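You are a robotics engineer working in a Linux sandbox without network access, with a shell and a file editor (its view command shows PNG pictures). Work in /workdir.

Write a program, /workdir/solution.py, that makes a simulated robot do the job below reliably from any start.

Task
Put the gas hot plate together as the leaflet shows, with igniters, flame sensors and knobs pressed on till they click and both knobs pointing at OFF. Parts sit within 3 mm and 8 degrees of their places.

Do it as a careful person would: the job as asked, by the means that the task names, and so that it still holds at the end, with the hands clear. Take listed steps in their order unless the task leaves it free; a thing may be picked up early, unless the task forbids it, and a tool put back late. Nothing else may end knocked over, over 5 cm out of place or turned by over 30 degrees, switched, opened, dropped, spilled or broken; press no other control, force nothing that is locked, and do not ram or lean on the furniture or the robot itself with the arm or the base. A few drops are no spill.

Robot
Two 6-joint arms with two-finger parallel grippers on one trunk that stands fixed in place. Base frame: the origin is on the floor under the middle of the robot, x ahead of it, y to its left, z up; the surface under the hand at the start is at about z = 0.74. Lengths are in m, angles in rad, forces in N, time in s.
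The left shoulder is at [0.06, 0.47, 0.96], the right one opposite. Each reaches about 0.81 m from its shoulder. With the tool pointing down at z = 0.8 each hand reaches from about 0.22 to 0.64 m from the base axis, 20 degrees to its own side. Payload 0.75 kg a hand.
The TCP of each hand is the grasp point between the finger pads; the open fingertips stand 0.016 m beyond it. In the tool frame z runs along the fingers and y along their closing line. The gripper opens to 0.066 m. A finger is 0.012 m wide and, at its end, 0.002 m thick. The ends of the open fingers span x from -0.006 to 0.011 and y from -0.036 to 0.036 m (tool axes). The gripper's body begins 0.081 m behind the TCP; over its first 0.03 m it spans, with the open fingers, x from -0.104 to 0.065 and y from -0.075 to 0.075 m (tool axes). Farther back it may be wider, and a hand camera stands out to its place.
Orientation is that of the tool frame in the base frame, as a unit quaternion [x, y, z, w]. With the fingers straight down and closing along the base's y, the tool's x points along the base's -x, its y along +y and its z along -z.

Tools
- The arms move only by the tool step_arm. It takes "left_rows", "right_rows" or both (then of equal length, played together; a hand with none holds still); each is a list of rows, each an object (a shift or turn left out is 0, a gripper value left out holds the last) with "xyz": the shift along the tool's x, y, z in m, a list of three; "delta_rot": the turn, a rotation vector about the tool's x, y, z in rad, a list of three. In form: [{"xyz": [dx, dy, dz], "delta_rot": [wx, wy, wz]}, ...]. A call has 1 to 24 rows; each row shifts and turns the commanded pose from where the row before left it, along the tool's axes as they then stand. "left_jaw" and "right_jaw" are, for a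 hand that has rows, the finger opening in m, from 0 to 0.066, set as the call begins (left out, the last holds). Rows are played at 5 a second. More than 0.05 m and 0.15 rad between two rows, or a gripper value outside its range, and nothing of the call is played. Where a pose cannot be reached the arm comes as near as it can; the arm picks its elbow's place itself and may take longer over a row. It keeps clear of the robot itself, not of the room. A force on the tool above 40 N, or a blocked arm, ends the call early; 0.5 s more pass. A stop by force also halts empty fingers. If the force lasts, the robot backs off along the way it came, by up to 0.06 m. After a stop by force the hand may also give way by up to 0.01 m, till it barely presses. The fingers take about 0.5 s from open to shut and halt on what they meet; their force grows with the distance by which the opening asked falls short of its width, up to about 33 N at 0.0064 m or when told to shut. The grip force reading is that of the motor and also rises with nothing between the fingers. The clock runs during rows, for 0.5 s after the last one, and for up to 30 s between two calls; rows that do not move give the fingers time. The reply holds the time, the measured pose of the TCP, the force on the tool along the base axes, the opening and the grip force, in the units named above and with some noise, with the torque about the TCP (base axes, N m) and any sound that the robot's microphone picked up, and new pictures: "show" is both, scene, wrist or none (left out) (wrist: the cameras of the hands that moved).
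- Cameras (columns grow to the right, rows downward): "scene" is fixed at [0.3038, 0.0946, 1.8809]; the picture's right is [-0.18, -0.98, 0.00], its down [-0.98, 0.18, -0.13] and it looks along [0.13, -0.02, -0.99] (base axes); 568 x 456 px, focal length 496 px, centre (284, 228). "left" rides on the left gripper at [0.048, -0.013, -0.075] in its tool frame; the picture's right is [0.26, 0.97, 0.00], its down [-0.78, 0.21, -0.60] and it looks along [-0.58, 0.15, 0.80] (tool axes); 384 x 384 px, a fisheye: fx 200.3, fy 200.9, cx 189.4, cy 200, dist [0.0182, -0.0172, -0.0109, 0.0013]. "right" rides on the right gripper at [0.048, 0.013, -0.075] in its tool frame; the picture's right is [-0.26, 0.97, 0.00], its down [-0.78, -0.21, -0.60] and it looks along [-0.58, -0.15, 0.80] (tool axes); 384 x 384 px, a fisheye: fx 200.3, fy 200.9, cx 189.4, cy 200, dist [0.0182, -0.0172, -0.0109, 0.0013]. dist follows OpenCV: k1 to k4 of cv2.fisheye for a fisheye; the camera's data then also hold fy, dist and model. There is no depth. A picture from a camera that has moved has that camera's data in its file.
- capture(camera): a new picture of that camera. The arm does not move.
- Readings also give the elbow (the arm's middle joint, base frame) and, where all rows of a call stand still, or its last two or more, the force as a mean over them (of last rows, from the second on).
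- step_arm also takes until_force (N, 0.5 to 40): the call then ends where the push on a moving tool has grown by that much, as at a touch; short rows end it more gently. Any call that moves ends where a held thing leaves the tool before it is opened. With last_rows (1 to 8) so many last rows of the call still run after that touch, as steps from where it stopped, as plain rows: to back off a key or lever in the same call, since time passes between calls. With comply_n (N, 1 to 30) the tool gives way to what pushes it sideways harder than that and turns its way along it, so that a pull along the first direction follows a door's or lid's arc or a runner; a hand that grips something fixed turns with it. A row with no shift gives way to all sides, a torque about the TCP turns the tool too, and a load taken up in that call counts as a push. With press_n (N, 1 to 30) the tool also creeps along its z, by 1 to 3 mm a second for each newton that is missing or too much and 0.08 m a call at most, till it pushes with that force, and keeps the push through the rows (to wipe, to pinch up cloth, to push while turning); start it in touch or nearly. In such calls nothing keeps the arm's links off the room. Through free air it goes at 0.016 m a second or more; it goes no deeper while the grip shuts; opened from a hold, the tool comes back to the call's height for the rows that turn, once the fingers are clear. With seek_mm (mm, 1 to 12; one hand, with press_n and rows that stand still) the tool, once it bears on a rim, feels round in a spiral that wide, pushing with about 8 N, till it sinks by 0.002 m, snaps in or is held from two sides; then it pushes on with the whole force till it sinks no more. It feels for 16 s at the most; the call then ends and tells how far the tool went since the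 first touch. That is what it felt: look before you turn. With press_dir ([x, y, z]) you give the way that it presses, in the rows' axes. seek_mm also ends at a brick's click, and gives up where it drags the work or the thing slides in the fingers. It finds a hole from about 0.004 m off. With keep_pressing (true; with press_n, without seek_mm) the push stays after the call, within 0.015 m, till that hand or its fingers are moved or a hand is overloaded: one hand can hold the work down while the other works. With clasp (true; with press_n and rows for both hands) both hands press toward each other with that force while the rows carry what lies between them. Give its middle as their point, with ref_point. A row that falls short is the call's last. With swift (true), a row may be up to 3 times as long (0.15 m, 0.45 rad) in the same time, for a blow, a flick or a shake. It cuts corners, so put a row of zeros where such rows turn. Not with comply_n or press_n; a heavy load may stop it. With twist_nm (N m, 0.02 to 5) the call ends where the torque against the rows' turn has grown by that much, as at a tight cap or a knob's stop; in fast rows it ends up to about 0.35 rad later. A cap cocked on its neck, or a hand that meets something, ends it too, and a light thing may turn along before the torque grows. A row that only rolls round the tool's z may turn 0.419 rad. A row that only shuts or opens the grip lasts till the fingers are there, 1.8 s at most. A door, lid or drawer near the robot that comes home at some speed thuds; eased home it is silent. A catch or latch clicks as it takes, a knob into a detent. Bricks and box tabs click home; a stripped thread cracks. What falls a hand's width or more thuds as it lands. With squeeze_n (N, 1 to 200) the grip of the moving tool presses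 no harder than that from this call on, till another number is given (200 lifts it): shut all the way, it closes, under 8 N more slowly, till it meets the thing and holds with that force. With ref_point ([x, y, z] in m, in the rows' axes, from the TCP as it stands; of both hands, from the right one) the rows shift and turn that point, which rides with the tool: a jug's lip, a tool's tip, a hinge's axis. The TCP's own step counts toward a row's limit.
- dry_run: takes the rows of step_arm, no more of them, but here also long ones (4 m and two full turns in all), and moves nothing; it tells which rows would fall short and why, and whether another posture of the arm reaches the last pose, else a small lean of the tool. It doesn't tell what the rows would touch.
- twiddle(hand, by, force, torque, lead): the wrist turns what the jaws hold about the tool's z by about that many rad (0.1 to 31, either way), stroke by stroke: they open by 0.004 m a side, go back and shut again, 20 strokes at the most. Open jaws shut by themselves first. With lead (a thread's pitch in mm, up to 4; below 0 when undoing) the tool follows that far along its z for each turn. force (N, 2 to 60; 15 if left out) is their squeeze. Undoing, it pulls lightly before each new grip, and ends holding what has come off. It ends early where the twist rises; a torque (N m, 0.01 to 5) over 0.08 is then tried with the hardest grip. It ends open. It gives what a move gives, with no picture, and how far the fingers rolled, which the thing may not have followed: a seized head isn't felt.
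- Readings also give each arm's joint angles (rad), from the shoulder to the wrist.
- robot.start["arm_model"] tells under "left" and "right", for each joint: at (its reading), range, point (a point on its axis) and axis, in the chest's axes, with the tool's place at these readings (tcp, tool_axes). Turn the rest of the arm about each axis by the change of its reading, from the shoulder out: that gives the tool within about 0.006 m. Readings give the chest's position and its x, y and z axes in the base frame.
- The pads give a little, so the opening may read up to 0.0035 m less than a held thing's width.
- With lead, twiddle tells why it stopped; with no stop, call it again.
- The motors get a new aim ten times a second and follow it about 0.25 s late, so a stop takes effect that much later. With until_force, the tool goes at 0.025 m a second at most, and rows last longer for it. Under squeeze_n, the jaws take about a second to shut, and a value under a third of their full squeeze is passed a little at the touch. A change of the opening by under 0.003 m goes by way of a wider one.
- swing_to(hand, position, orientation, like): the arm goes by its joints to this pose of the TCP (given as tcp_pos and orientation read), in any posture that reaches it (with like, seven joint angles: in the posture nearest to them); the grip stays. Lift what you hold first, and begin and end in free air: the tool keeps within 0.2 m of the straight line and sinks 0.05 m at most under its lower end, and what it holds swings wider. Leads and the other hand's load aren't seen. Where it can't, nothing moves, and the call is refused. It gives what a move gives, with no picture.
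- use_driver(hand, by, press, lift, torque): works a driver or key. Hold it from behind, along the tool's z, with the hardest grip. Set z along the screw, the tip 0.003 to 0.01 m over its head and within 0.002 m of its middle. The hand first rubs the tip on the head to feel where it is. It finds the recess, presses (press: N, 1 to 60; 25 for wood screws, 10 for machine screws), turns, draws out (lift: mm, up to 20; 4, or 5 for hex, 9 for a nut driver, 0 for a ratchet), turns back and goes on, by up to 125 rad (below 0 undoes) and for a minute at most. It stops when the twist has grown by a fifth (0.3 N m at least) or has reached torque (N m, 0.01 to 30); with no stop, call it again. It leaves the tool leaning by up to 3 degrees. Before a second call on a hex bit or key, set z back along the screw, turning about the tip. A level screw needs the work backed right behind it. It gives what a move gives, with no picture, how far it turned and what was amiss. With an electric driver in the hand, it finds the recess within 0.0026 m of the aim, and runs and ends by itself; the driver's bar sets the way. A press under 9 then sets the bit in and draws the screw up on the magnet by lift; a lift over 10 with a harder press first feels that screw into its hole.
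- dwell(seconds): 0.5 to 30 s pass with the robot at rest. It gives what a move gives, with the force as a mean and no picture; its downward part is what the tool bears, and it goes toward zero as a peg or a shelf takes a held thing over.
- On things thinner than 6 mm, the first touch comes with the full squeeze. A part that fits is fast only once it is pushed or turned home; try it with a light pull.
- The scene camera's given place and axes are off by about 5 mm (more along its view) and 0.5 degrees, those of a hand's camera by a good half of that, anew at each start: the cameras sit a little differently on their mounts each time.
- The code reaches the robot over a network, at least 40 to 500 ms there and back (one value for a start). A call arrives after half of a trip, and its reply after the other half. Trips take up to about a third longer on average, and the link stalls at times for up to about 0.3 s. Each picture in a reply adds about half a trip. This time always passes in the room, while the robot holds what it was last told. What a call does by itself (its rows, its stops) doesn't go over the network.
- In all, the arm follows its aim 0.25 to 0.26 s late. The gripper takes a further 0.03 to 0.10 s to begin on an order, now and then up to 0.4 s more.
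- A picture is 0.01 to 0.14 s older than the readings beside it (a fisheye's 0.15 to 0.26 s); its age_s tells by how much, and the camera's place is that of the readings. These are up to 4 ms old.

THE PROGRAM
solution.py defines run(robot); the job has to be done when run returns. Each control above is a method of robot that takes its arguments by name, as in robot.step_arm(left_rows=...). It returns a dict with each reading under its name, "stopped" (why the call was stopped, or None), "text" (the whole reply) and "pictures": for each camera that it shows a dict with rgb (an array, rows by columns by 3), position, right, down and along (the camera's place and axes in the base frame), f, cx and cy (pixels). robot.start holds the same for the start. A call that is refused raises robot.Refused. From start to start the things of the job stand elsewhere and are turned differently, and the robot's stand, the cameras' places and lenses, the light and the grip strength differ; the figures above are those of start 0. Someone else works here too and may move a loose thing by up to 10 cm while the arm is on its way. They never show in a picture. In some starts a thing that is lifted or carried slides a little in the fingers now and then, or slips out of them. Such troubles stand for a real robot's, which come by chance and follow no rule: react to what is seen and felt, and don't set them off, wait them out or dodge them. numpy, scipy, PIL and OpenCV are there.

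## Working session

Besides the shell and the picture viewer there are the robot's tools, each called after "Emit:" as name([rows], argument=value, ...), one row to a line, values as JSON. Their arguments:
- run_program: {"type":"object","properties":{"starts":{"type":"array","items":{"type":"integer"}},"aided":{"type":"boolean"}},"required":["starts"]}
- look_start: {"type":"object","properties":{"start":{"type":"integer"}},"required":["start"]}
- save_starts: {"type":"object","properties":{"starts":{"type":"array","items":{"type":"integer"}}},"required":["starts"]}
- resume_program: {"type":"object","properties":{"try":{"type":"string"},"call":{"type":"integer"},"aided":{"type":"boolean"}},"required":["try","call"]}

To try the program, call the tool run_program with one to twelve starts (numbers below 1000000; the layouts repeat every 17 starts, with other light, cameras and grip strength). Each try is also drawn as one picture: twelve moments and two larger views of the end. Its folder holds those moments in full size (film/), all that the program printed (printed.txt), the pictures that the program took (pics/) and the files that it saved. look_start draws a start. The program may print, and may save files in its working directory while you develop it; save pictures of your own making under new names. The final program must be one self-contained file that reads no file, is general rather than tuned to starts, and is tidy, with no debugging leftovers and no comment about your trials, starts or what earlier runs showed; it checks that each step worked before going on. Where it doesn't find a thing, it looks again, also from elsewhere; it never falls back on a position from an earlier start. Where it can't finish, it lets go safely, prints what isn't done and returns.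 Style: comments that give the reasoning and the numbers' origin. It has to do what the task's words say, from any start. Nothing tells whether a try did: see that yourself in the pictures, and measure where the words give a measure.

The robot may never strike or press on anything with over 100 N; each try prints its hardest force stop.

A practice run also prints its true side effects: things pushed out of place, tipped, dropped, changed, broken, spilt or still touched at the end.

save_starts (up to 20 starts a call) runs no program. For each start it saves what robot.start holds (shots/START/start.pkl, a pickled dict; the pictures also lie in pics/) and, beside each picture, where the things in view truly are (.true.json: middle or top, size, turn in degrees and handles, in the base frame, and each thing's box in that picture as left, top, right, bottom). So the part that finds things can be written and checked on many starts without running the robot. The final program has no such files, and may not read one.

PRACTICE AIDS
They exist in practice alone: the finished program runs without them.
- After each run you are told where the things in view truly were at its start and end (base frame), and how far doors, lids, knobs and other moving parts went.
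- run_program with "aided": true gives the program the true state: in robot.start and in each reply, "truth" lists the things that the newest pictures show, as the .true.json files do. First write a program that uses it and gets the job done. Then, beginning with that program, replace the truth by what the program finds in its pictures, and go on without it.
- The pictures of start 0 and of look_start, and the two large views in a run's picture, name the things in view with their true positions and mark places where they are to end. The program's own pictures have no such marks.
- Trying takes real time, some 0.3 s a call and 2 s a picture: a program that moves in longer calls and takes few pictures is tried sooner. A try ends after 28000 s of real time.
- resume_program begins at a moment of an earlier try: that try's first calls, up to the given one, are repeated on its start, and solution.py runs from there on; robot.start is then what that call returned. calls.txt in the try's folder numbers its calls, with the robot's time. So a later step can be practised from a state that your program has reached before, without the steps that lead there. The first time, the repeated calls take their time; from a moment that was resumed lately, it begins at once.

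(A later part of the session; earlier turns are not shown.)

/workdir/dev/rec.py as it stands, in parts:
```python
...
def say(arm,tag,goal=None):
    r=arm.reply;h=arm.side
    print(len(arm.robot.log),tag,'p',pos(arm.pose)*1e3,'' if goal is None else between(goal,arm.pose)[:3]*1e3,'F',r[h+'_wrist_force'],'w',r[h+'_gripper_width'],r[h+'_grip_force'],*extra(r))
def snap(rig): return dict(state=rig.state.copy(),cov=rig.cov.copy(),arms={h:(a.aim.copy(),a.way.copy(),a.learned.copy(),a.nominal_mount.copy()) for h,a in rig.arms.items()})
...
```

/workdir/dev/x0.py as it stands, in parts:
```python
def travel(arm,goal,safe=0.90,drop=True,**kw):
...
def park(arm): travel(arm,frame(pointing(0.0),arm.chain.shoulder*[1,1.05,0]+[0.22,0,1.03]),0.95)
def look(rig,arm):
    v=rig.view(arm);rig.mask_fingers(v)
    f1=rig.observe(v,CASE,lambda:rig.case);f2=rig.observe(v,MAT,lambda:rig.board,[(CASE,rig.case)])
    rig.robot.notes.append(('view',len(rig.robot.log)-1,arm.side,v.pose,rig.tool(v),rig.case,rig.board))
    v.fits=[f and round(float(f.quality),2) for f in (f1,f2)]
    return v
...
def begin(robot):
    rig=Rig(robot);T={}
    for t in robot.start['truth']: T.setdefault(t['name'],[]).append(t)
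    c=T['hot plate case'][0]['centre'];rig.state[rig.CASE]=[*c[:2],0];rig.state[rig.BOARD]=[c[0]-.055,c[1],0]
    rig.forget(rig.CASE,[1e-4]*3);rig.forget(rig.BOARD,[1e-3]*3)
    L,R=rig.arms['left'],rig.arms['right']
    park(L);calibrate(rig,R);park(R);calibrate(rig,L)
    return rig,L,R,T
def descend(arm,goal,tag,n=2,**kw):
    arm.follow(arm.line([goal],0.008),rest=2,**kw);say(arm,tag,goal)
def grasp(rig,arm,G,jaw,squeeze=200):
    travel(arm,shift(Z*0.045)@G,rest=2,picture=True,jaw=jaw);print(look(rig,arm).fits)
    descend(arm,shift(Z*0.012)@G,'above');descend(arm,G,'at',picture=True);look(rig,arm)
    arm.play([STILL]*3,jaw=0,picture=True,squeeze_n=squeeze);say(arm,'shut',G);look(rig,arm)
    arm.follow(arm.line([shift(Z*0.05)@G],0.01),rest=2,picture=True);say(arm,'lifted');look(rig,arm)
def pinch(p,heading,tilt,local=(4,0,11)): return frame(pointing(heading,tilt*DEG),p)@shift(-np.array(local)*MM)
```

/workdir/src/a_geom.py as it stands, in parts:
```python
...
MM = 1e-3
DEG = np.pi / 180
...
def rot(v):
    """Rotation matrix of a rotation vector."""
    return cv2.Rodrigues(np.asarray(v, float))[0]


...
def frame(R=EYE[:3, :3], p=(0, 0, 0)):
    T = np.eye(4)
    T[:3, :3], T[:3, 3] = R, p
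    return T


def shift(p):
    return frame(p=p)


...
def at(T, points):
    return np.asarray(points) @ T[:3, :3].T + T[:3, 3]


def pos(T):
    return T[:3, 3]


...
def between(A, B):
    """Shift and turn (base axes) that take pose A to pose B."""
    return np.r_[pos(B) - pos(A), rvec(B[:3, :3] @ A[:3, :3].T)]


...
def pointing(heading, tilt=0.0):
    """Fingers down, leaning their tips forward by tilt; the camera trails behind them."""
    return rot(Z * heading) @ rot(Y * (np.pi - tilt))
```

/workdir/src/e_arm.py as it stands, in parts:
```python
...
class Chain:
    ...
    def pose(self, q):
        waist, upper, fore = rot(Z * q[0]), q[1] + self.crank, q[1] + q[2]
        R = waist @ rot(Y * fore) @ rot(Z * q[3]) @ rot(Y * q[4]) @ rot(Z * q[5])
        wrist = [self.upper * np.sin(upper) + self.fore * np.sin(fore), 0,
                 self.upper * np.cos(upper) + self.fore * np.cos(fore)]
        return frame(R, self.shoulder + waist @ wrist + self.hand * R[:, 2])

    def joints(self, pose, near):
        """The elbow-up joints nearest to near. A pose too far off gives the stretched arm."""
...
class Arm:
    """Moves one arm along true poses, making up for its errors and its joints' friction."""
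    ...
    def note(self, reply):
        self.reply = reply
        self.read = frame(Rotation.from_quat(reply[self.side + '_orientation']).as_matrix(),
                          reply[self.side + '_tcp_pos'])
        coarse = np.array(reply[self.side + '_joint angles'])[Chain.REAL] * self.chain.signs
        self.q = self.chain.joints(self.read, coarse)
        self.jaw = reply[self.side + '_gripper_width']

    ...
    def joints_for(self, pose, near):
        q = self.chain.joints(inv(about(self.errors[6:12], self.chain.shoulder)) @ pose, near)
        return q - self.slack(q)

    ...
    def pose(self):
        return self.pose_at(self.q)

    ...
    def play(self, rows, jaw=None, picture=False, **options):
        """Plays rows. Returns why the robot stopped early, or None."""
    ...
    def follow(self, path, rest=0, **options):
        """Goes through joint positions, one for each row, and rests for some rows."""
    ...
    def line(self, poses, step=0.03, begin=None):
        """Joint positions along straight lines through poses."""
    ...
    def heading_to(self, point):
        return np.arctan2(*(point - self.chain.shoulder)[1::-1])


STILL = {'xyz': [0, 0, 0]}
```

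```bash
cd /workdir && cat src/e_arm.py dev/rec.py dev/x0.py dev/x1.py dev/tools.py dev/mk.sh dev/mont.py
```

```text
# ---------------------------------------------------------------- arms

class Chain:
    """An arm's kinematics: waist, shoulder, elbow, forearm roll, wrist pitch, tool roll."""

    REAL = [0, 1, 3, 4, 5, 6]    # the robot lists a seventh joint, which doesn't move

    def __init__(self, start, side):
        model = start['arm_model'][side]
        points = np.array(model['point'])[self.REAL] + start['chest position']
        self.shoulder = points[1]
        self.upper, self.fore = norm(points[2] - points[1]), norm(points[4] - points[2])
        self.hand = norm(np.add(model['tcp'], start['chest position']) - points[4])
        # The upper arm is cranked: it leans forward by this much at a reading of zero.
        self.crank = np.pi - np.arccos(unit(points[1] - points[2]) @ unit(points[4] - points[2]))
        self.crank = model['at'][3] - self.crank
        self.limits = np.array(model['range'])[self.REAL]
        self.signs = np.array([-1, 1, 1, -1, 1, -1]) if side == 'left' else np.ones(6)

    def pose(self, q):
        waist, upper, fore = rot(Z * q[0]), q[1] + self.crank, q[1] + q[2]
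        R = waist @ rot(Y * fore) @ rot(Z * q[3]) @ rot(Y * q[4]) @ rot(Z * q[5])
        wrist = [self.upper * np.sin(upper) + self.fore * np.sin(fore), 0,
                 self.upper * np.cos(upper) + self.fore * np.cos(fore)]
        return frame(R, self.shoulder + waist @ wrist + self.hand * R[:, 2])

    def joints(self, pose, near):
        """The elbow-up joints nearest to near. A pose too far off gives the stretched arm."""
        wrist = pos(pose) - self.hand * pose[:3, 2] - self.shoulder
        cos = (wrist @ wrist - self.upper ** 2 - self.fore ** 2) / (2 * self.upper * self.fore)
        elbow, waist = np.arccos(np.clip(cos, -1, 1)), np.arctan2(wrist[1], wrist[0])
        upper = (np.arctan2(np.hypot(wrist[0], wrist[1]), wrist[2])
                 - np.arctan2(self.fore * np.sin(elbow), self.upper + self.fore * np.cos(elbow)))
        W = (rot(Z * waist) @ rot(Y * (upper + elbow))).T @ pose[:3, :3]
        roll, pitch = np.arctan2(W[1, 2], W[0, 2]), np.arccos(np.clip(W[2, 2], -1, 1))
        spin = np.arctan2(W[2, 1], -W[2, 0])
        if abs(wrap(roll - near[3])) > np.pi / 2:
            roll, pitch, spin = roll + np.pi, -pitch, spin + np.pi
        return np.array([waist, upper - self.crank, elbow + self.crank,
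                         near[3] + wrap(roll - near[3]), pitch, near[5] + wrap(spin - near[5])])

    def loads(self, q):
        """Levers (m) by which the arm's weight bears on each joint."""
        upper, fore = self.upper * np.sin(q[1] + self.crank), self.fore * np.sin(q[1] + q[2])
        hand = self.hand * (np.sin(q[1] + q[2]) * np.cos(q[4]) + np.cos(q[1] + q[2]) * np.sin(q[4]) * np.cos(q[3]))
        return np.array([0, upper + 0.55 * fore + 0.2 * hand, fore + 0.4 * hand, -hand * np.sin(q[3]), hand, 0])


class Arm:
    """Moves one arm along true poses, making up for its errors and its joints' friction."""

    # At rest a joint reads off its aim by LAG[0] + LAG[1] * lever after turning forward, and
    # by LAG[2] + LAG[3] * lever after turning back (rad; fitted to both arms at many postures).
    LAG = np.array([[-2.5, -3, 0, -2.5, -3.7, -3.5], [0, 21, 0, 100, 45, 0],
                    [1, 11, 11, 2.5, 3.9, 2.5], [0, 94, 0, 60, 35, 0]]) * 1e-3

    def __init__(self, robot, side, errors):
        self.robot, self.side, self.chain = robot, side, Chain(robot.start, side)
        self.errors = errors           # joint zeros, base, camera mount, sag: see Rig
        self.note(robot.start)
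        self.aim = self.read           # the pose that the rows have commanded so far
        self.nominal_mount = inv(self.read) @ View(robot.start['pictures'][side]).read
        self.way = np.zeros(6)         # from 1, a joint last turned forward, to -1, back
        self.learned = np.zeros((2, 6))

    def note(self, reply):
        self.reply = reply
        self.read = frame(Rotation.from_quat(reply[self.side + '_orientation']).as_matrix(),
                          reply[self.side + '_tcp_pos'])
        coarse = np.array(reply[self.side + '_joint angles'])[Chain.REAL] * self.chain.signs
        self.q = self.chain.joints(self.read, coarse)
        self.jaw = reply[self.side + '_gripper_width']

    def slack(self, q):
        return self.errors[:6] + np.r_[0, self.errors[18:20], 0, 0, 0] * self.chain.loads(q)

    def pose_at(self, q):
        return about(self.errors[6:12], self.chain.shoulder) @ self.chain.pose(q + self.slack(q))

    def joints_for(self, pose, near):
        q = self.chain.joints(inv(about(self.errors[6:12], self.chain.shoulder)) @ pose, near)
        return q - self.slack(q)

    @property
    def pose(self):
        return self.pose_at(self.q)

    @property
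    def mount(self):
        return moved(self.nominal_mount, self.errors[12:18])

    def lag(self, q):
        forward, back = self.LAG[::2] + self.LAG[1::2] * self.chain.loads(q) + self.learned
        return ((1 + self.way) * forward + (1 - self.way) * back) / 2

    def rows_to(self, aim):
        """Rows that take the commanded pose there, within a row's 0.05 m and 0.15 rad."""
        begin, change = self.aim, between(self.aim, aim)
        count = int(max(norm(change[:3]) / 0.048, norm(change[3:]) / 0.145)) + 1
        rows = []
        for k in range(1, count + 1):
            last, self.aim = self.aim, moved(begin, change * k / count)
            step = inv(last) @ self.aim
            rows.append({'xyz': pos(step).tolist(), 'delta_rot': rvec(step).tolist()})
        return rows

    def play(self, rows, jaw=None, picture=False, **options):
        """Plays rows. Returns why the robot stopped early, or None."""
        if jaw is not None:
            options[self.side + '_jaw'] = float(np.clip(jaw, 0, 0.066))
        for first in range(0, len(rows), 24):
            show = 'wrist' if picture and first + 24 >= len(rows) else 'none'
            options[self.side + '_rows'] = rows[first:first + 24]
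            self.note(self.robot.step_arm(show=show, **options))
            if self.reply['stopped']:
                break
        if 'now the measured' in self.reply['text']:
            self.aim = self.read
        return self.reply['stopped']

    def follow(self, path, rest=0, **options):
        """Goes through joint positions, one for each row, and rests for some rows."""
        rows, last = [], self.q
        for q in path:
            # A joint's friction turns round within about 4 mrad.
            self.way = np.clip(self.way + (q - last) / 0.002, -1, 1)
            rows += self.rows_to(self.chain.pose(q - self.lag(q)))
            last = q
        stopped = self.play(rows + [STILL] * rest, **options)
        if not stopped and rest:
            miss = np.clip(self.q - last, -0.015, 0.015)
            self.learned += miss * (0.45 + 0.25 * np.outer([1, -1], self.way))
        return stopped

    def line(self, poses, step=0.03, begin=None):
        """Joint positions along straight lines through poses."""
        path = [self.q if begin is None else begin]
        for pose in poses:
            here = self.pose_at(path[-1])
            change = between(here, pose)
            count = int(max(norm(change[:3]) / step, norm(change[3:]) / (4 * step))) + 1
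            for k in range(1, count + 1):
                path.append(self.joints_for(moved(here, change * k / count), path[-1]))
        return path[1:]

    def heading_to(self, point):
        return np.arctan2(*(point - self.chain.shoulder)[1::-1])


STILL = {'xyz': [0, 0, 0]}
import pickle,time,sys,traceback,base64
np.set_printoptions(precision=2, suppress=True, linewidth=170)
class Recorder:
    def __init__(s,robot): s.r=robot;s.start=robot.start;s.Refused=robot.Refused;s.log=[];s.rig=None;s.tag='';s.notes=[]
    def __getattr__(s,name):
        def call(**kw):
            reply=getattr(s.r,name)(**kw)
            s.log.append((name,kw,dict(reply),s.tag));return reply
        return call
    def save(s): pickle.dump((dict(s.start),s.log,s.notes),open('log.pkl','wb'))
def extra(r): return [l for l in r['text'].split('\n') if not l.startswith(('clock','left_','right_','chest','left joints','right joints'))]
def say(arm,tag,goal=None):
    r=arm.reply;h=arm.side
    print(len(arm.robot.log),tag,'p',pos(arm.pose)*1e3,'' if goal is None else between(goal,arm.pose)[:3]*1e3,'F',r[h+'_wrist_force'],'w',r[h+'_gripper_width'],r[h+'_grip_force'],*extra(r))
def snap(rig): return dict(state=rig.state.copy(),cov=rig.cov.copy(),arms={h:(a.aim.copy(),a.way.copy(),a.learned.copy(),a.nominal_mount.copy()) for h,a in rig.arms.items()})
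def restore(rig,s):
    rig.state[:]=s['state'];rig.cov[:]=s['cov']
    for h,a in rig.arms.items(): a.aim,a.way,a.learned,a.nominal_mount=s['arms'][h]
def run(robot):
    rec=Recorder(robot)
    try: main(rec)
    except Exception: traceback.print_exc(file=sys.stdout)
    rec.save()
def travel(arm,goal,safe=0.90,drop=True,**kw):
    here=arm.pose;up=arm.line([shift(Z*max(0,safe-here[2,3]))@here],0.04)
    over=shift(Z*max(0,safe-goal[2,3]))@goal
    a,b=up[-1],arm.joints_for(over,np.zeros(6));n=int(np.abs((b-a)*[1,1,1,.7,.7,.7]).max()/0.08)+1;path=up
    for k in range(1,n+1):
        q=a+(b-a)*k/n;T=arm.pose_at(q)
        path.append(arm.joints_for(shift(Z*max(0,safe-T[2,3]))@T,q) if k<n else q)
    if drop: path+=arm.line([goal],0.02,b)
    return arm.follow(path,**kw)
def park(arm): travel(arm,frame(pointing(0.0),arm.chain.shoulder*[1,1.05,0]+[0.22,0,1.03]),0.95)
def look(rig,arm):
    v=rig.view(arm);rig.mask_fingers(v)
    f1=rig.observe(v,CASE,lambda:rig.case);f2=rig.observe(v,MAT,lambda:rig.board,[(CASE,rig.case)])
    rig.robot.notes.append(('view',len(rig.robot.log)-1,arm.side,v.pose,rig.tool(v),rig.case,rig.board))
    v.fits=[f and round(float(f.quality),2) for f in (f1,f2)]
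    return v
def calibrate(rig,arm):
    sg=1 if arm.side=='left' else -1;b=pos(rig.board);shots=[]
    for x,y,ro in ((0,.10,0),(-.07,.02,25),(-.08,.2,-25),(.05,.28,30),(0.03,0.12,-40)):
        p=np.array([b[0]+x,b[1]+sg*y,0.93]);travel(arm,frame(pointing(arm.heading_to(p)+sg*ro*DEG,0.1),p),0.93,rest=2,picture=True);shots.append(arm.reply)
    v=rig.view(arm);v.rgb=np.mean([r['pictures'][arm.side]['rgb'] for r in shots],0)
    f=rig.observe(v,fingers(v.jaw,(FINGER,)),lambda:rig.tool(v));print('fingers',f and f.quality)
    for r in shots: arm.note(r);print(look(rig,arm).fits,end=' ')
    print(arm.errors*1e3)
def begin(robot):
    rig=Rig(robot);T={}
    for t in robot.start['truth']: T.setdefault(t['name'],[]).append(t)
    c=T['hot plate case'][0]['centre'];rig.state[rig.CASE]=[*c[:2],0];rig.state[rig.BOARD]=[c[0]-.055,c[1],0]
    rig.forget(rig.CASE,[1e-4]*3);rig.forget(rig.BOARD,[1e-3]*3)
    L,R=rig.arms['left'],rig.arms['right']
    park(L);calibrate(rig,R);park(R);calibrate(rig,L)
    return rig,L,R,T
def descend(arm,goal,tag,n=2,**kw):
    arm.follow(arm.line([goal],0.008),rest=2,**kw);say(arm,tag,goal)
def grasp(rig,arm,G,jaw,squeeze=200):
    travel(arm,shift(Z*0.045)@G,rest=2,picture=True,jaw=jaw);print(look(rig,arm).fits)
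    descend(arm,shift(Z*0.012)@G,'above');descend(arm,G,'at',picture=True);look(rig,arm)
    arm.play([STILL]*3,jaw=0,picture=True,squeeze_n=squeeze);say(arm,'shut',G);look(rig,arm)
    arm.follow(arm.line([shift(Z*0.05)@G],0.01),rest=2,picture=True);say(arm,'lifted');look(rig,arm)
def pinch(p,heading,tilt,local=(4,0,11)): return frame(pointing(heading,tilt*DEG),p)@shift(-np.array(local)*MM)
def present(rig,A,B,point,views,hold):
    sg=1 if A.side=='left' else -1;c=np.array([0.36,0.03*sg,1.0])
    travel(A,frame(hold,c)@shift(-point),0.95,rest=2,picture=True);look(rig,A)
    for hd,el,dist in views:
        d=rot(Z*sg*hd*DEG)@rot(Y*el*DEG)@X
        Rm=pointing(sg*hd*DEG,(90-el-25)*DEG);G=frame(Rm,c-d*dist-Rm@pos(B.mount))
        travel(B,G,0.9,rest=2,picture=True);look(rig,B);say(B,'shown',G)
def main(robot):
    rig,L,R,T=begin(robot)
    p=np.array([0.355,0.091,0.752+0.016]);G=pinch(p,L.heading_to(p),25)
    grasp(rig,L,G,0.03)
    seat=at(rig.case,np.array([BURNER_X-PIN_X,BURNER_Y,4+16])*MM);S=pinch(seat,L.heading_to(seat),25)
    travel(L,shift(Z*0.025)@S,rest=2,picture=True);print(look(rig,L).fits);say(L,'over',shift(Z*0.025)@S)
    descend(L,shift(Z*0.015)@S,'near',picture=True);print(look(rig,L).fits,rig.state[rig.OWN]*1e3)
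    robot.notes.append(('snap',len(robot.log),snap(rig)))
    down=(L.pose[:3,:3].T@-Z).tolist()
    L.play([STILL]*8,picture=True,press_n=3,press_dir=down);say(L,'press3',S);look(rig,L)
    L.play([STILL]*8,picture=True,press_n=8,press_dir=down);say(L,'press8',S);look(rig,L)
    L.play([STILL]*8,picture=True,press_n=15,press_dir=down,seek_mm=3);say(L,'seek',S);look(rig,L)
    L.play([STILL]*3,picture=True,jaw=0.025);say(L,'open',S);look(rig,L)
    L.aim=L.read
    L.follow(L.line([shift(Z*0.04)@S],0.01),rest=2,picture=True);say(L,'up',shift(Z*0.04)@S);look(rig,L)
import pickle,sys,time,os
sys.path.insert(0,'/workdir/dev')
from mont import mont
np.set_printoptions(precision=2, suppress=True, linewidth=200)
def draw(view,things,sc=3,im=None,col=(0,0,255),gap=3.0,others=()):
    if im is None: im=cv2.resize(view.rgb[:,:,::-1],None,fx=sc,fy=sc,interpolation=cv2.INTER_CUBIC)
    for shape,T in things:
        for u in Edges(view,shape,T,others,gap).uv: cv2.circle(im,tuple(np.rint(((u+.5)*sc-.5)*16).astype(int)),12,col,-1,cv2.LINE_AA,4)
    return im
def crop(im,view,p,half,sc):
    c=((view.project(np.array(p))+.5)*sc).astype(int);h=int(half*sc)
    im=cv2.copyMakeBorder(im,h,h,h,h,0);c=np.clip(c,0,np.array(im.shape[1::-1])-2*h)
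    return np.ascontiguousarray(im[c[1]:c[1]+2*h,c[0]:c[0]+2*h][::-1,::-1])
def model_pts(view,shape,pose):
    eye=at(inv(pose),pos(view.pose));P,Tn,N,_=map(np.concatenate,zip(*[r for s in shape for r in s.outline(eye,1.2*norm(eye-s.centre)/view.focal[0])]))
    return P,Tn,N
def resid(e,shape,pose):
    P,Tn,N=model_pts(e.view,shape,pose);v=e.view
    uv=v.project(at(pose,P));t=unit(v.project(at(pose,P+1e-5*Tn))-uv);n=t[:,::-1]*[1,-1]
    n=n*np.where(((v.project(at(pose,P+1e-5*N))-uv)*n).sum(1)<0,-1,1)[:,None]
    j=np.argmin(((e.points[:,None]-P[None])**2).sum(-1)+1e-4*(1-e.out@n.T),1)
    return ((e.found-uv[j])*n[j]).sum(1)
def ba(fn,g,free,items,poses,covs,spans=(3,2,1.5,1.5),sig=2.0,gap=2.0,p0=None):
    """items: (view,pose index,others); fn(g,view)->shape"""
    g=dict(g);g0=dict(g);poses=list(poses);p0=list(poses) if p0 is None else p0;n=len(free);m=len(poses)
    for span in spans:
        H=np.zeros((n+6*m,)*2);b=np.zeros(n+6*m);tot=0;cnt=0
        for a,k in enumerate(free): H[a,a]+=1/sig**2;b[a]+=(g0[k]-g[k])/sig**2
        for i in range(m):
            sl=slice(n+6*i,n+6*i+6);W=np.linalg.inv(covs[i] if isinstance(covs,list) else covs);H[sl,sl]+=W;b[sl]+=W@between(poses[i],p0[i])
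        for v,i,others in items:
            T=poses[i];e=Edges(v,fn(g,v),T,others,gap)
            if not e.count: continue
            e.measure(span);Jm=np.zeros((e.count,n+6*m))
            for a,k in enumerate(free): Jm[:,a]=-(resid(e,fn({**g,k:g[k]+0.05},v),T)-resid(e,fn({**g,k:g[k]-0.05},v),T))/0.1
            Jm[np.abs(Jm)>10]=0
            u,Jp=e.motion(T,pos(T));Jm[:,n+6*i:n+6*i+6]=np.einsum('ij,ijk->ik',e.out,Jp)
            r=((e.found-e.uv)*e.out).sum(1);w=e.weight/(1+(r/(0.45*span))**2)**2*4
            H+=Jm.T@(Jm*w[:,None]);b+=Jm.T@(w*r);tot+=(w*r*r).sum();cnt+=w.sum()
        d=np.linalg.solve(H,b);sd=np.sqrt(np.diag(np.linalg.inv(H)))
        for a,k in enumerate(free): g[k]+=d[a]
        poses=[moved(T,d[n+6*i:n+6*i+6]) for i,T in enumerate(poses)]
        print('span',span,'rms',round(np.sqrt(tot/cnt),3),'n',int(cnt/4))
    print(' '.join(f'{k}={g[k]:.2f}({sd[a]:.2f})' for a,k in enumerate(free)))
    return g,poses
#!/bin/bash
cd /workdir; cat src/[a-f]_*.py dev/rec.py "$@" > solution.py; python3 -m py_compile solution.py
import sys,cv2,numpy as np,glob,os
def mont(ims,cols,out,labels=None):
    ims=list(ims)
    if labels:
        ims=[cv2.putText(i.copy(),str(l),(5,18),0,0.55,(0,255,255),1,cv2.LINE_AA) for i,l in zip(ims,labels)]
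    while len(ims)%cols: ims.append(ims[0]*0)
    cv2.imwrite(out,np.vstack([np.hstack(ims[i:i+cols]) for i in range(0,len(ims),cols)]))
if __name__=='__main__':
    d,out,sc,cols=sys.argv[1],sys.argv[2],float(sys.argv[3]),int(sys.argv[4])
    fs=[f for a in sys.argv[5:] for f in sorted(glob.glob(f'{d}/pics/{a}*.png'))]
    mont([cv2.resize(cv2.imread(f)[::-1,::-1],None,fx=sc,fy=sc,interpolation=cv2.INTER_CUBIC) for f in fs],cols,out,[os.path.basename(f) for f in fs])
```

```bash
cd /workdir && cat runs/010_start4/printed.txt; ls runs/010_start4 runs/010_start4/pics; python3 dev/mont.py runs/010_start4 tmp/m.png 1.2 4 014 016 018 019 020 021 023 025
```

```text
fingers 0.9897776768950093
[0.9, 0.56] [0.92, 0.64] [0.91, 0.64] [0.82, 0.77] [0.9, 0.56] [-5.58 -6.1   3.62 17.79 39.87 20.85  8.24 -0.12  2.26 -4.4   9.92 -0.87 -0.57  1.15 -1.62  0.34  2.05 -4.33 -8.1  -0.02]
fingers 0.9872499515140724
[0.93, None] [0.95, 0.64] [0.87, 0.52] [0.87, 0.58] [0.92, None] [ -6.22  -8.57   8.58   9.92 -39.19  -7.21  -4.35  -0.04  -0.62   4.09   1.18  -1.    -1.68   0.72   1.88   0.29   0.85  -2.57  -1.83   5.26]
[0.84, None]
14 above p [353.41  92.3  790.39] [-0.97  0.5  -1.27] F [-1.2, 0.9, 1.8] w 0.03 0.1
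15 at p [354.49  90.93 781.29] [ 0.12 -0.88  1.63] F [0.0, -0.3, 2.6] w 0.03 0.0
16 shut p [354.44  91.12 780.68] [ 0.07 -0.69  1.02] F [-1.4, 0.2, 4.4] w 0.0082 32.6
17 lifted p [354.34  92.29 831.33]  F [0.8, -0.7, -3.8] w 0.0082 33.0
[0.93, None]
18 over p [480.84 105.14 868.9 ] [-1.37 -0.54  0.24] F [1.0, -1.3, 1.8] w 0.0082 33.2
19 near p [481.67 105.26 856.88] [-0.54 -0.41 -1.78] F [0.1, -0.5, 1.6] w 0.0082 33.1
[0.9, None] [-0.02  0.15  0.05  1.05 -1.11 -0.43]
20 press3 p [483.25 104.91 848.15] [ 1.03 -0.77  4.49] F [-2.2, 0.1, 8.4] w 0.0082 33.2 heard: snap
21 press8 p [483.25 104.85 848.12] [ 1.03 -0.82  4.46] F [-1.1, 1.4, 9.6] w 0.0082 33.1
22 seek p [482.67 105.28 847.86] [ 0.46 -0.39  4.2 ] F [16.5, -11.0, 3.8] w 0.0082 32.6 the left tool went since the first touch: [-0.0003, 0.0001, -0.0004]
23 open p [475.6  110.14 839.82] [-6.61  4.47 -3.84] F [1.2, -1.4, 0.1] w 0.0254 0.1
24 up p [480.62 106.05 882.66] [-1.59  0.38 -1.  ] F [-0.9, 0.5, -2.8] w 0.0254 0.0
runs/010_start4:
calls.txt
film
film.png
log.pkl
pics
printed.txt
solution.py

runs/010_start4/pics:
000_left.json
000_left.png
000_right.json
000_right.png
000_scene.json
000_scene.png
002_right.json
002_right.png
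004_right.json
004_right.png
005_right.json
005_right.png
007_right.json
007_right.png
008_right.json
008_right.png
012_left.json
012_left.png
013_left.json
013_left.png
015_left.json
015_left.png
016_left.json
016_left.png
018_left.json
018_left.png
019_left.json
019_left.png
022_left.json
022_left.png
023_left.json
023_left.png
025_left.json
025_left.png
026_left.json
026_left.png
028_left.json
028_left.png
029_left.json
029_left.png
030_left.json
030_left.png
032_left.json
032_left.png
034_left.json
034_left.png
035_left.json
035_left.png
```

View /workdir/tmp/m.png

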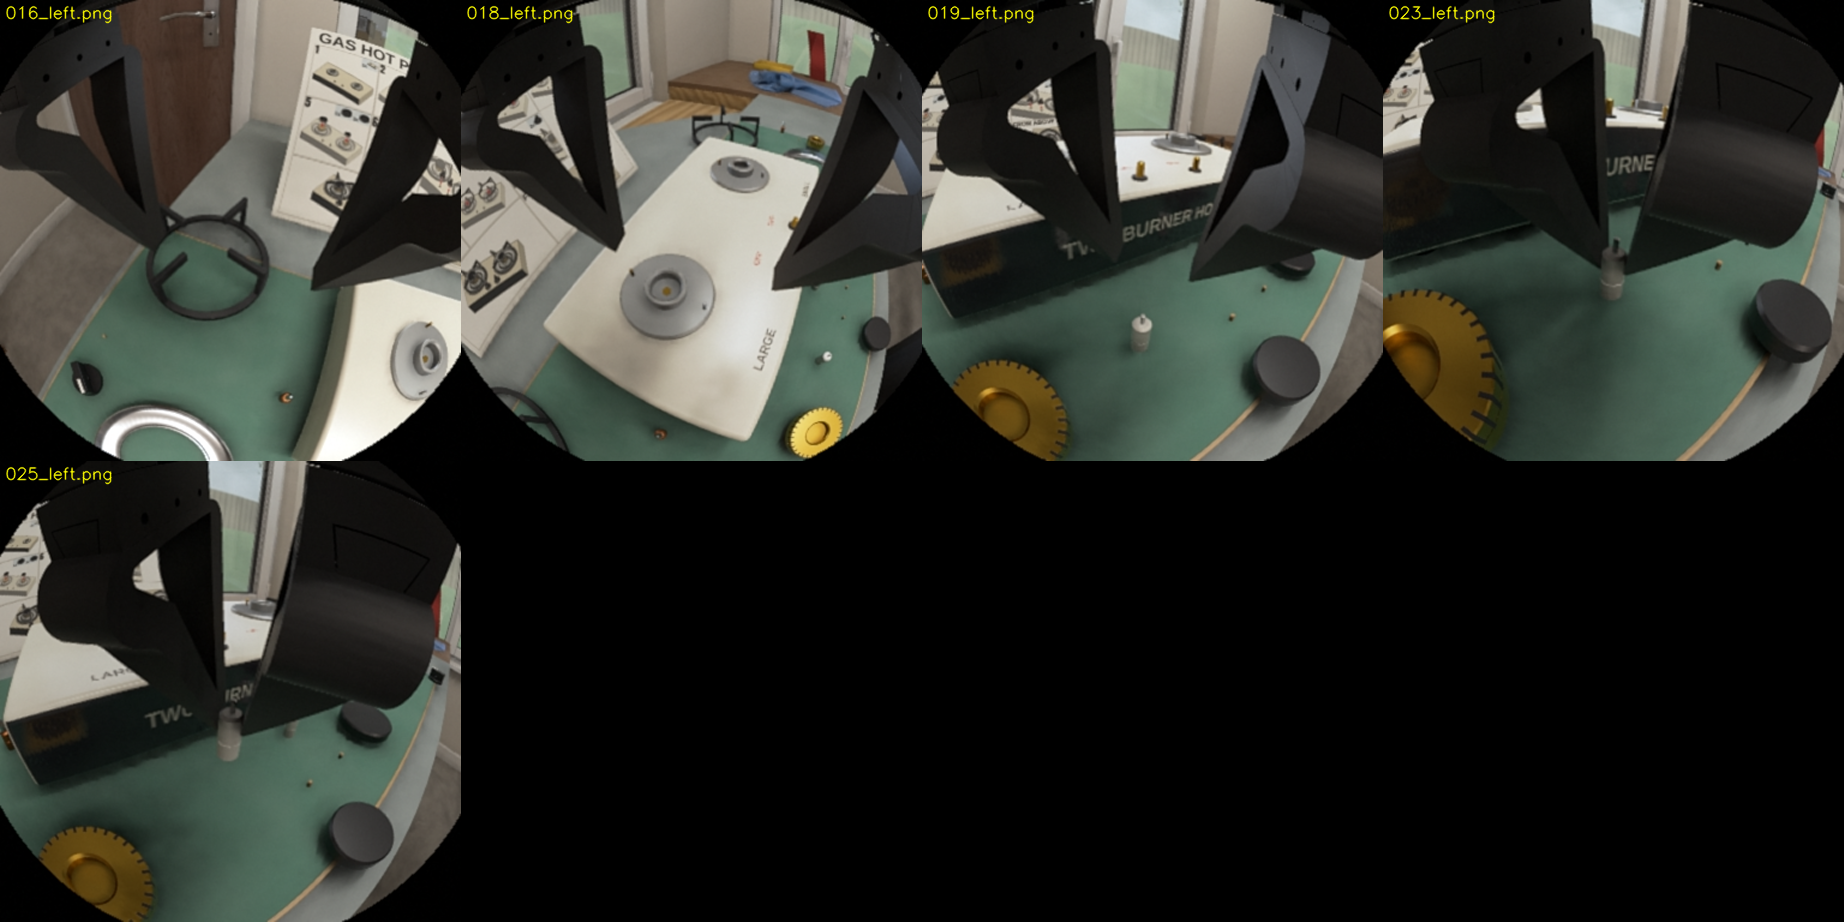

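```bash
cd /workdir && python3 dev/mont.py runs/010_start4 tmp/m.png 1.6 3 026 028 029 030 034 035; cat runs/010_start4/calls.txt | cut -c1-200 | tail -14
```

```text
11 41.7 s step_arm
12 45.9 s step_arm
13 51.4 s step_arm
14 53.9 s step_arm
15 55.5 s step_arm
16 57.4 s step_arm
17 59.8 s step_arm
18 63.0 s step_arm
19 65.0 s step_arm
20 67.8 s step_arm
21 70.5 s step_arm
22 87.9 s step_arm
23 89.9 s step_arm
24 92.6 s step_arm
```

View /workdir/tmp/m.png

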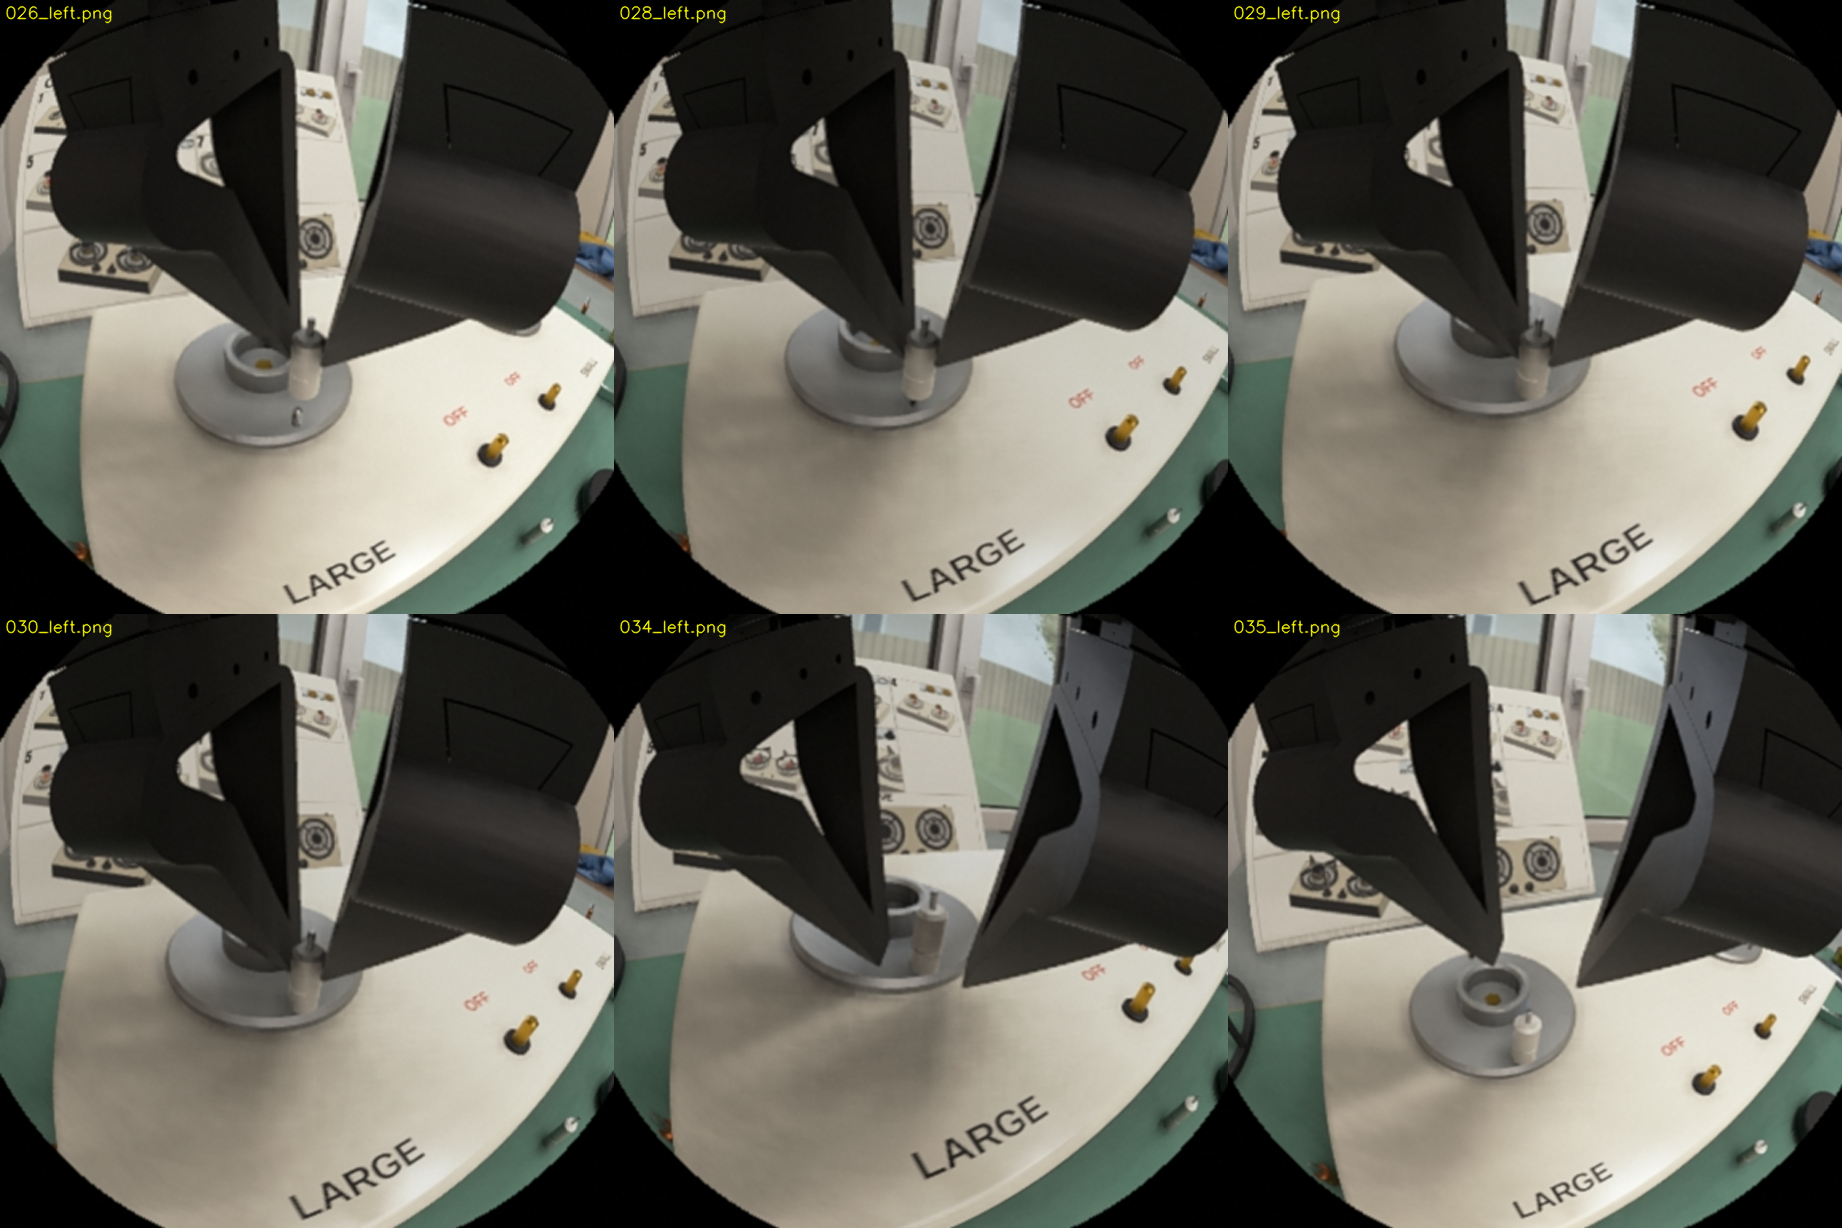

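```bash
cd /workdir && cat > tmp/k.py <<'EOF'
import glob
for f in sorted(glob.glob('src/[a-f]_*.py')): exec(open(f).read())
exec(open('dev/tools.py').read())
start,log,notes=pickle.load(open('runs/010_start4/log.pkl','rb'))
class R: pass
r=R();r.start=start
def jac(ch,q): 
    T=ch.pose(q);return np.array([between(T,ch.pose(q+1e-6*e))/1e-6 for e in np.eye(6)]).T
for side in ('left','right'):
  A=Arm(r,side,np.zeros(20));aim=A.read
  for i,(n,kw,rep,tag) in enumerate(log):
    rows=kw.get(side+'_rows')
    if not rows: continue
    for row in rows: aim=aim@frame(rot(row.get('delta_rot',[0,0,0])),row['xyz'])
    A.note(rep);W=np.r_[rep[side+'_wrist_force'],rep[side+'_ft_torque']]
    print(side,i+1,'dq',(A.q-A.chain.joints(aim,A.q))*1e3,'tau',jac(A.chain,A.q).T@W)
print(log[19][2]['text']);print(log[21][2]['text'])
EOF
python3 tmp/k.py
```

```text
left 1 dq [ 16.7   12.38  -0.55 -18.36   3.58  17.29] tau [-0.19 -0.03 -1.31 -0.19 -0.65  0.01]
left 8 dq [ 0.67 -5.36 -0.72 -2.7  12.66 -3.08] tau [-0.23  0.02  1.51 -0.15  1.4   0.01]
left 9 dq [ 2.37 -9.33 10.39 -3.32 -6.14  5.68] tau [ 0.07  1.34  2.51 -0.05  1.58  0.01]
left 10 dq [ 0.03 26.55 -9.49 -4.87  3.5   0.06] tau [-0.19 -0.05 -1.64 -0.17 -0.95 -0.02]
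left 11 dq [ -0.03  -7.4    4.81 -11.48   3.34  11.62] tau [-0.07 -0.05  0.72  0.04  0.6   0.05]
left 12 dq [ 3.92 -4.97  1.17 -2.65 -0.05  1.18] tau [-0.39  0.73  1.95 -0.03  1.35 -0.02]
left 13 dq [ 1.34 -9.49 -5.26 -0.41  2.48 -1.65] tau [-0.62 -1.22 -0.88 -0.06 -0.17  0.05]
left 14 dq [-1.33 -6.62 -6.17  4.24  8.2  -5.46] tau [-0.13 -0.54  0.16 -0.07  0.2  -0.05]
left 15 dq [ -1.89 -10.27  -6.48  -0.1    6.66  -0.42] tau [-0.09 -1.11 -0.63  0.   -0.07  0.01]
left 16 dq [ -1.93 -10.12  -4.26   7.59   2.94  -6.36] tau [-0.42 -1.8  -0.67 -0.09 -0.04 -0.04]
left 17 dq [-1.   26.11 10.49 -4.46 -6.79  8.22] tau [0.08 1.57 0.65 0.01 0.   0.  ]
left 18 dq [ -4.92 -11.39  -3.3   -0.8    7.12  -3.49] tau [-0.22 -0.97 -0.95 -0.04 -0.26  0.02]
left 19 dq [-4.31 -6.52 -6.4  -1.19  9.46 -5.9 ] tau [-0.18 -0.81 -0.56 -0.02 -0.08  0.01]
left 20 dq [ -3.09   8.63   1.94  -1.76 -22.41  -3.11] tau [-0.77 -4.26 -2.06 -0.14 -0.11  0.03]
left 21 dq [ -2.49   8.56   2.29  -5.19 -23.31  -0.2 ] tau [ 0.14 -5.04 -2.59  0.08 -0.33  0.07]
left 22 dq [ -5.03  -3.37  33.93   6.58 -69.94 -18.4 ] tau [ 1.26 -4.5  -7.99  0.23 -4.03 -0.01]
left 23 dq [ -6.8   -3.15  54.24   7.55 -60.08 -20.98] tau [-0.2  -0.41 -0.78 -0.   -0.47  0.04]
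left 24 dq [-12.63  19.99  77.62   9.84 -60.1  -26.74] tau [-0.1   1.49  1.14 -0.04  0.25 -0.02]
right 2 dq [ 2.   -6.16  2.92  5.07  5.97  7.38] tau [0.05 0.97 2.44 0.04 1.73 0.01]
right 3 dq [ -0.31   3.89 -21.31   2.11  18.    -1.69] tau [0.37 1.61 2.93 0.19 2.04 0.02]
right 4 dq [-2.46 19.18 -2.56  8.11  5.78 -1.68] tau [ 0.06  0.13 -1.74  0.07 -1.13  0.03]
right 5 dq [ -2.72  -8.76   9.26  19.08  -3.47 -12.26] tau [-0.26  0.48  1.97 -0.02  1.2   0.01]
right 6 dq [ -5.33 -11.59  15.11   7.41  -5.99  -0.1 ] tau [ 0.56  0.96  2.11  0.1   1.48 -0.02]
right 7 dq [ -7.03  14.86  -0.88  16.12  -0.47 -12.66] tau [ 0.21  0.02 -1.49  0.19 -0.86 -0.01]
clock: 67.8
left_tcp_pos: [0.4857, 0.1101, 0.8461]
left_orientation: [0.337, 0.92, -0.075, 0.187]
left_wrist_force: [-2.2, 0.1, 8.4]
left_mean force: [0.38, -0.31, 3.9]
left_ft_torque: [0.17, 0.15, -0.02]
left_gripper_width: 0.0082
left_grip_force: 33.2
left_joint angles: [0.696, 0.592, 0.0, 1.487, 0.024, 0.658, -0.023]
left_elbow: [0.2261, 0.3309, 1.176]
right_tcp_pos: [0.2795, -0.4985, 1.0281]
right_orientation: [-0.012, 1.0, -0.009, 0.023]
right_wrist_force: [1.1, 0.1, 0.1]
right_mean force: [1.34, -0.23, -0.09]
right_ft_torque: [0.04, -0.02, 0.04]
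right_gripper_width: 0.0659
right_grip_force: 0.0
right_joint angles: [-0.119, -0.483, 0.0, 2.14, -0.01, 1.44, -0.143]
right_elbow: [-0.0261, -0.4599, 1.253]
left joints allow a turn about the tool's z of: [2.967, -2.967]
chest position: [-0.0003, 0.0001, 0.9599]
chest axes: [[1.0, 0.0, 0.0002], [0.0, 1.0, 0.0], [-0.0002, 0.0, 1.0]]
heard: snap
clock: 87.9
left_tcp_pos: [0.4853, 0.1105, 0.8457]
left_orientation: [0.332, 0.918, -0.078, 0.2]
left_wrist_force: [16.5, -11.0, 3.8]
left_mean force: [-1.38, -0.24, 9.75]
left_ft_torque: [-0.08, -0.1, 0.01]
left_gripper_width: 0.0082
left_grip_force: 32.6
left_joint angles: [0.698, 0.579, 0.0, 1.518, 0.016, 0.611, -0.007]
left_elbow: [0.2242, 0.3318, 1.178]
right_tcp_pos: [0.2792, -0.4984, 1.0285]
right_orientation: [-0.012, 1.0, -0.008, 0.023]
right_wrist_force: [0.7, 0.1, -0.1]
right_mean force: [0.9, -0.11, -0.08]
right_ft_torque: [-0.02, 0.01, -0.01]
right_gripper_width: 0.0659
right_grip_force: 0.0
right_joint angles: [-0.119, -0.487, 0.0, 2.14, -0.012, 1.44, -0.143]
right_elbow: [-0.0271, -0.4599, 1.2531]
left joints allow a turn about the tool's z of: [2.967, -2.967]
the left tool went since the first touch: [-0.0003, 0.0001, -0.0004]
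chest position: [0.0001, -0.0001, 0.9599]
chest axes: [[1.0, 0.0, -0.0002], [0.0, 1.0, 0.0002], [0.0002, -0.0002, 1.0]]
```

```bash
cd /workdir && cat > dev/x2.py <<'EOF'
STIFF=np.array([43,265,227,10,37,10.])
def jac(ch,q):
    T=ch.pose(q);return np.array([between(T,ch.pose(q+1e-6*e))/1e-6 for e in np.eye(6)]).T
def push(arm,goal,forces,**kw):
    q=arm.joints_for(goal,arm.q);give=jac(arm.chain,q)[:3].T@-Z/STIFF
    return arm.follow([q+give*f for f in forces],**kw)
def present(rig,A,B,point,tilt,els=(25,0,-30)):
    sg=1 if A.side=='left' else -1;c=np.array([0.36,0.02*sg,1.0])
    travel(A,frame(pointing(A.heading_to(c),tilt*DEG),c)@shift(-point),0.95,rest=2,picture=True);look(rig,A)
    hd=B.heading_to(c);first=True
    for el in els:
        d=rot(Z*hd)@rot(Y*el*DEG)@X
        Rm=pointing(hd,(90-el-25)*DEG);G=frame(Rm,c-d*0.135-Rm@pos(B.mount))
        if first: travel(B,shift(-rot(Z*hd)@X*0.06)@G,0.98)
        first=False
        B.follow(B.line([G],0.02),rest=2,picture=True);look(rig,B);say(B,'shown',G)
    B.follow(B.line([shift(-rot(Z*hd)@X*0.08+Z*0.03)@G],0.02));park(B)
def seat(rig,A,S,jaw,force=0,high=0.03):
    travel(A,shift(Z*high)@S,0.92,rest=2,picture=True);print(look(rig,A).fits)
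    descend(A,shift(Z*0.016)@S,'near',picture=True);look(rig,A)
    A.follow(A.line([S],0.003));push(A,S,[0,0],picture=True);say(A,'in',S);look(rig,A)
    if force:
        for f in force: push(A,S,[f/2,f,f,f],picture=True);say(A,'push%d'%f,S);look(rig,A)
    P=A.pose;push(A,P,[0,0,0]);say(A,'relax',S)
    A.play([STILL]*3,jaw=jaw,picture=True);say(A,'open',S);look(rig,A)
    A.follow(A.line([shift(Z*0.04)@S],0.01),rest=2,picture=True);say(A,'up',shift(Z*0.04)@S);look(rig,A)
def side(rig,A,p,ahead,z,tilt,dh=0):
    hd=A.heading_to(p)+dh*DEG;G=frame(pointing(hd,tilt*DEG),np.r_[p[:2],z]-rot(Z*hd)@X*ahead)
    travel(A,G,0.88,rest=2,picture=True,jaw=0.066);print(len(A.robot.log),look(rig,A).fits)
def main(robot):
    rig,L,R,T=begin(robot);loc=np.array([4,0,11])*MM
    C=lambda x,y,z: at(rig.case,np.array([x,y,z])*MM)
    for p,z in (((0.36,0.29,0),0.79),((0.586,0.347,0),0.835),((0.397,0.395,0),0.795),((0.47,0.216,0),0.80),((0.34,0.17,0),0.795)):
        p=np.array(p);side(rig,L,p,0.03,z+0.01,0);side(rig,L,p,0.02 if z<0.82 else 0.05,z,42)
    robot.notes.append(('snap',len(robot.log),snap(rig)))
    p=np.array([0.47,0.216,0.752+0.017]);grasp(rig,L,pinch(p,L.heading_to(p),28),0.03)
    present(rig,L,R,loc,28)
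    s=C(46,95,4+17);seat(rig,L,pinch(s,L.heading_to(s),28),0.025,(5,10))
    p=np.array([0.34,0.17,0.752+0.021]);grasp(rig,L,pinch(p,L.heading_to(p),22),0.066)
    present(rig,L,R,loc,22)
    s=C(12,95,4+21);seat(rig,L,pinch(s,L.heading_to(s),22),0.066,(3,),0.04)
    park(L)
    p=np.array([0.34,-0.068,0.752+0.012]);grasp(rig,R,pinch(p,R.heading_to(p),22),0.066)
    present(rig,R,L,loc,22)
EOF
dev/mk.sh dev/x0.py dev/x2.py; python3 - <<'EOF'
import json
for t in json.load(open('/workdir/shots/4/pics/000_scene.true.json')): print(t)
EOF
```

```text
time_s
things
```

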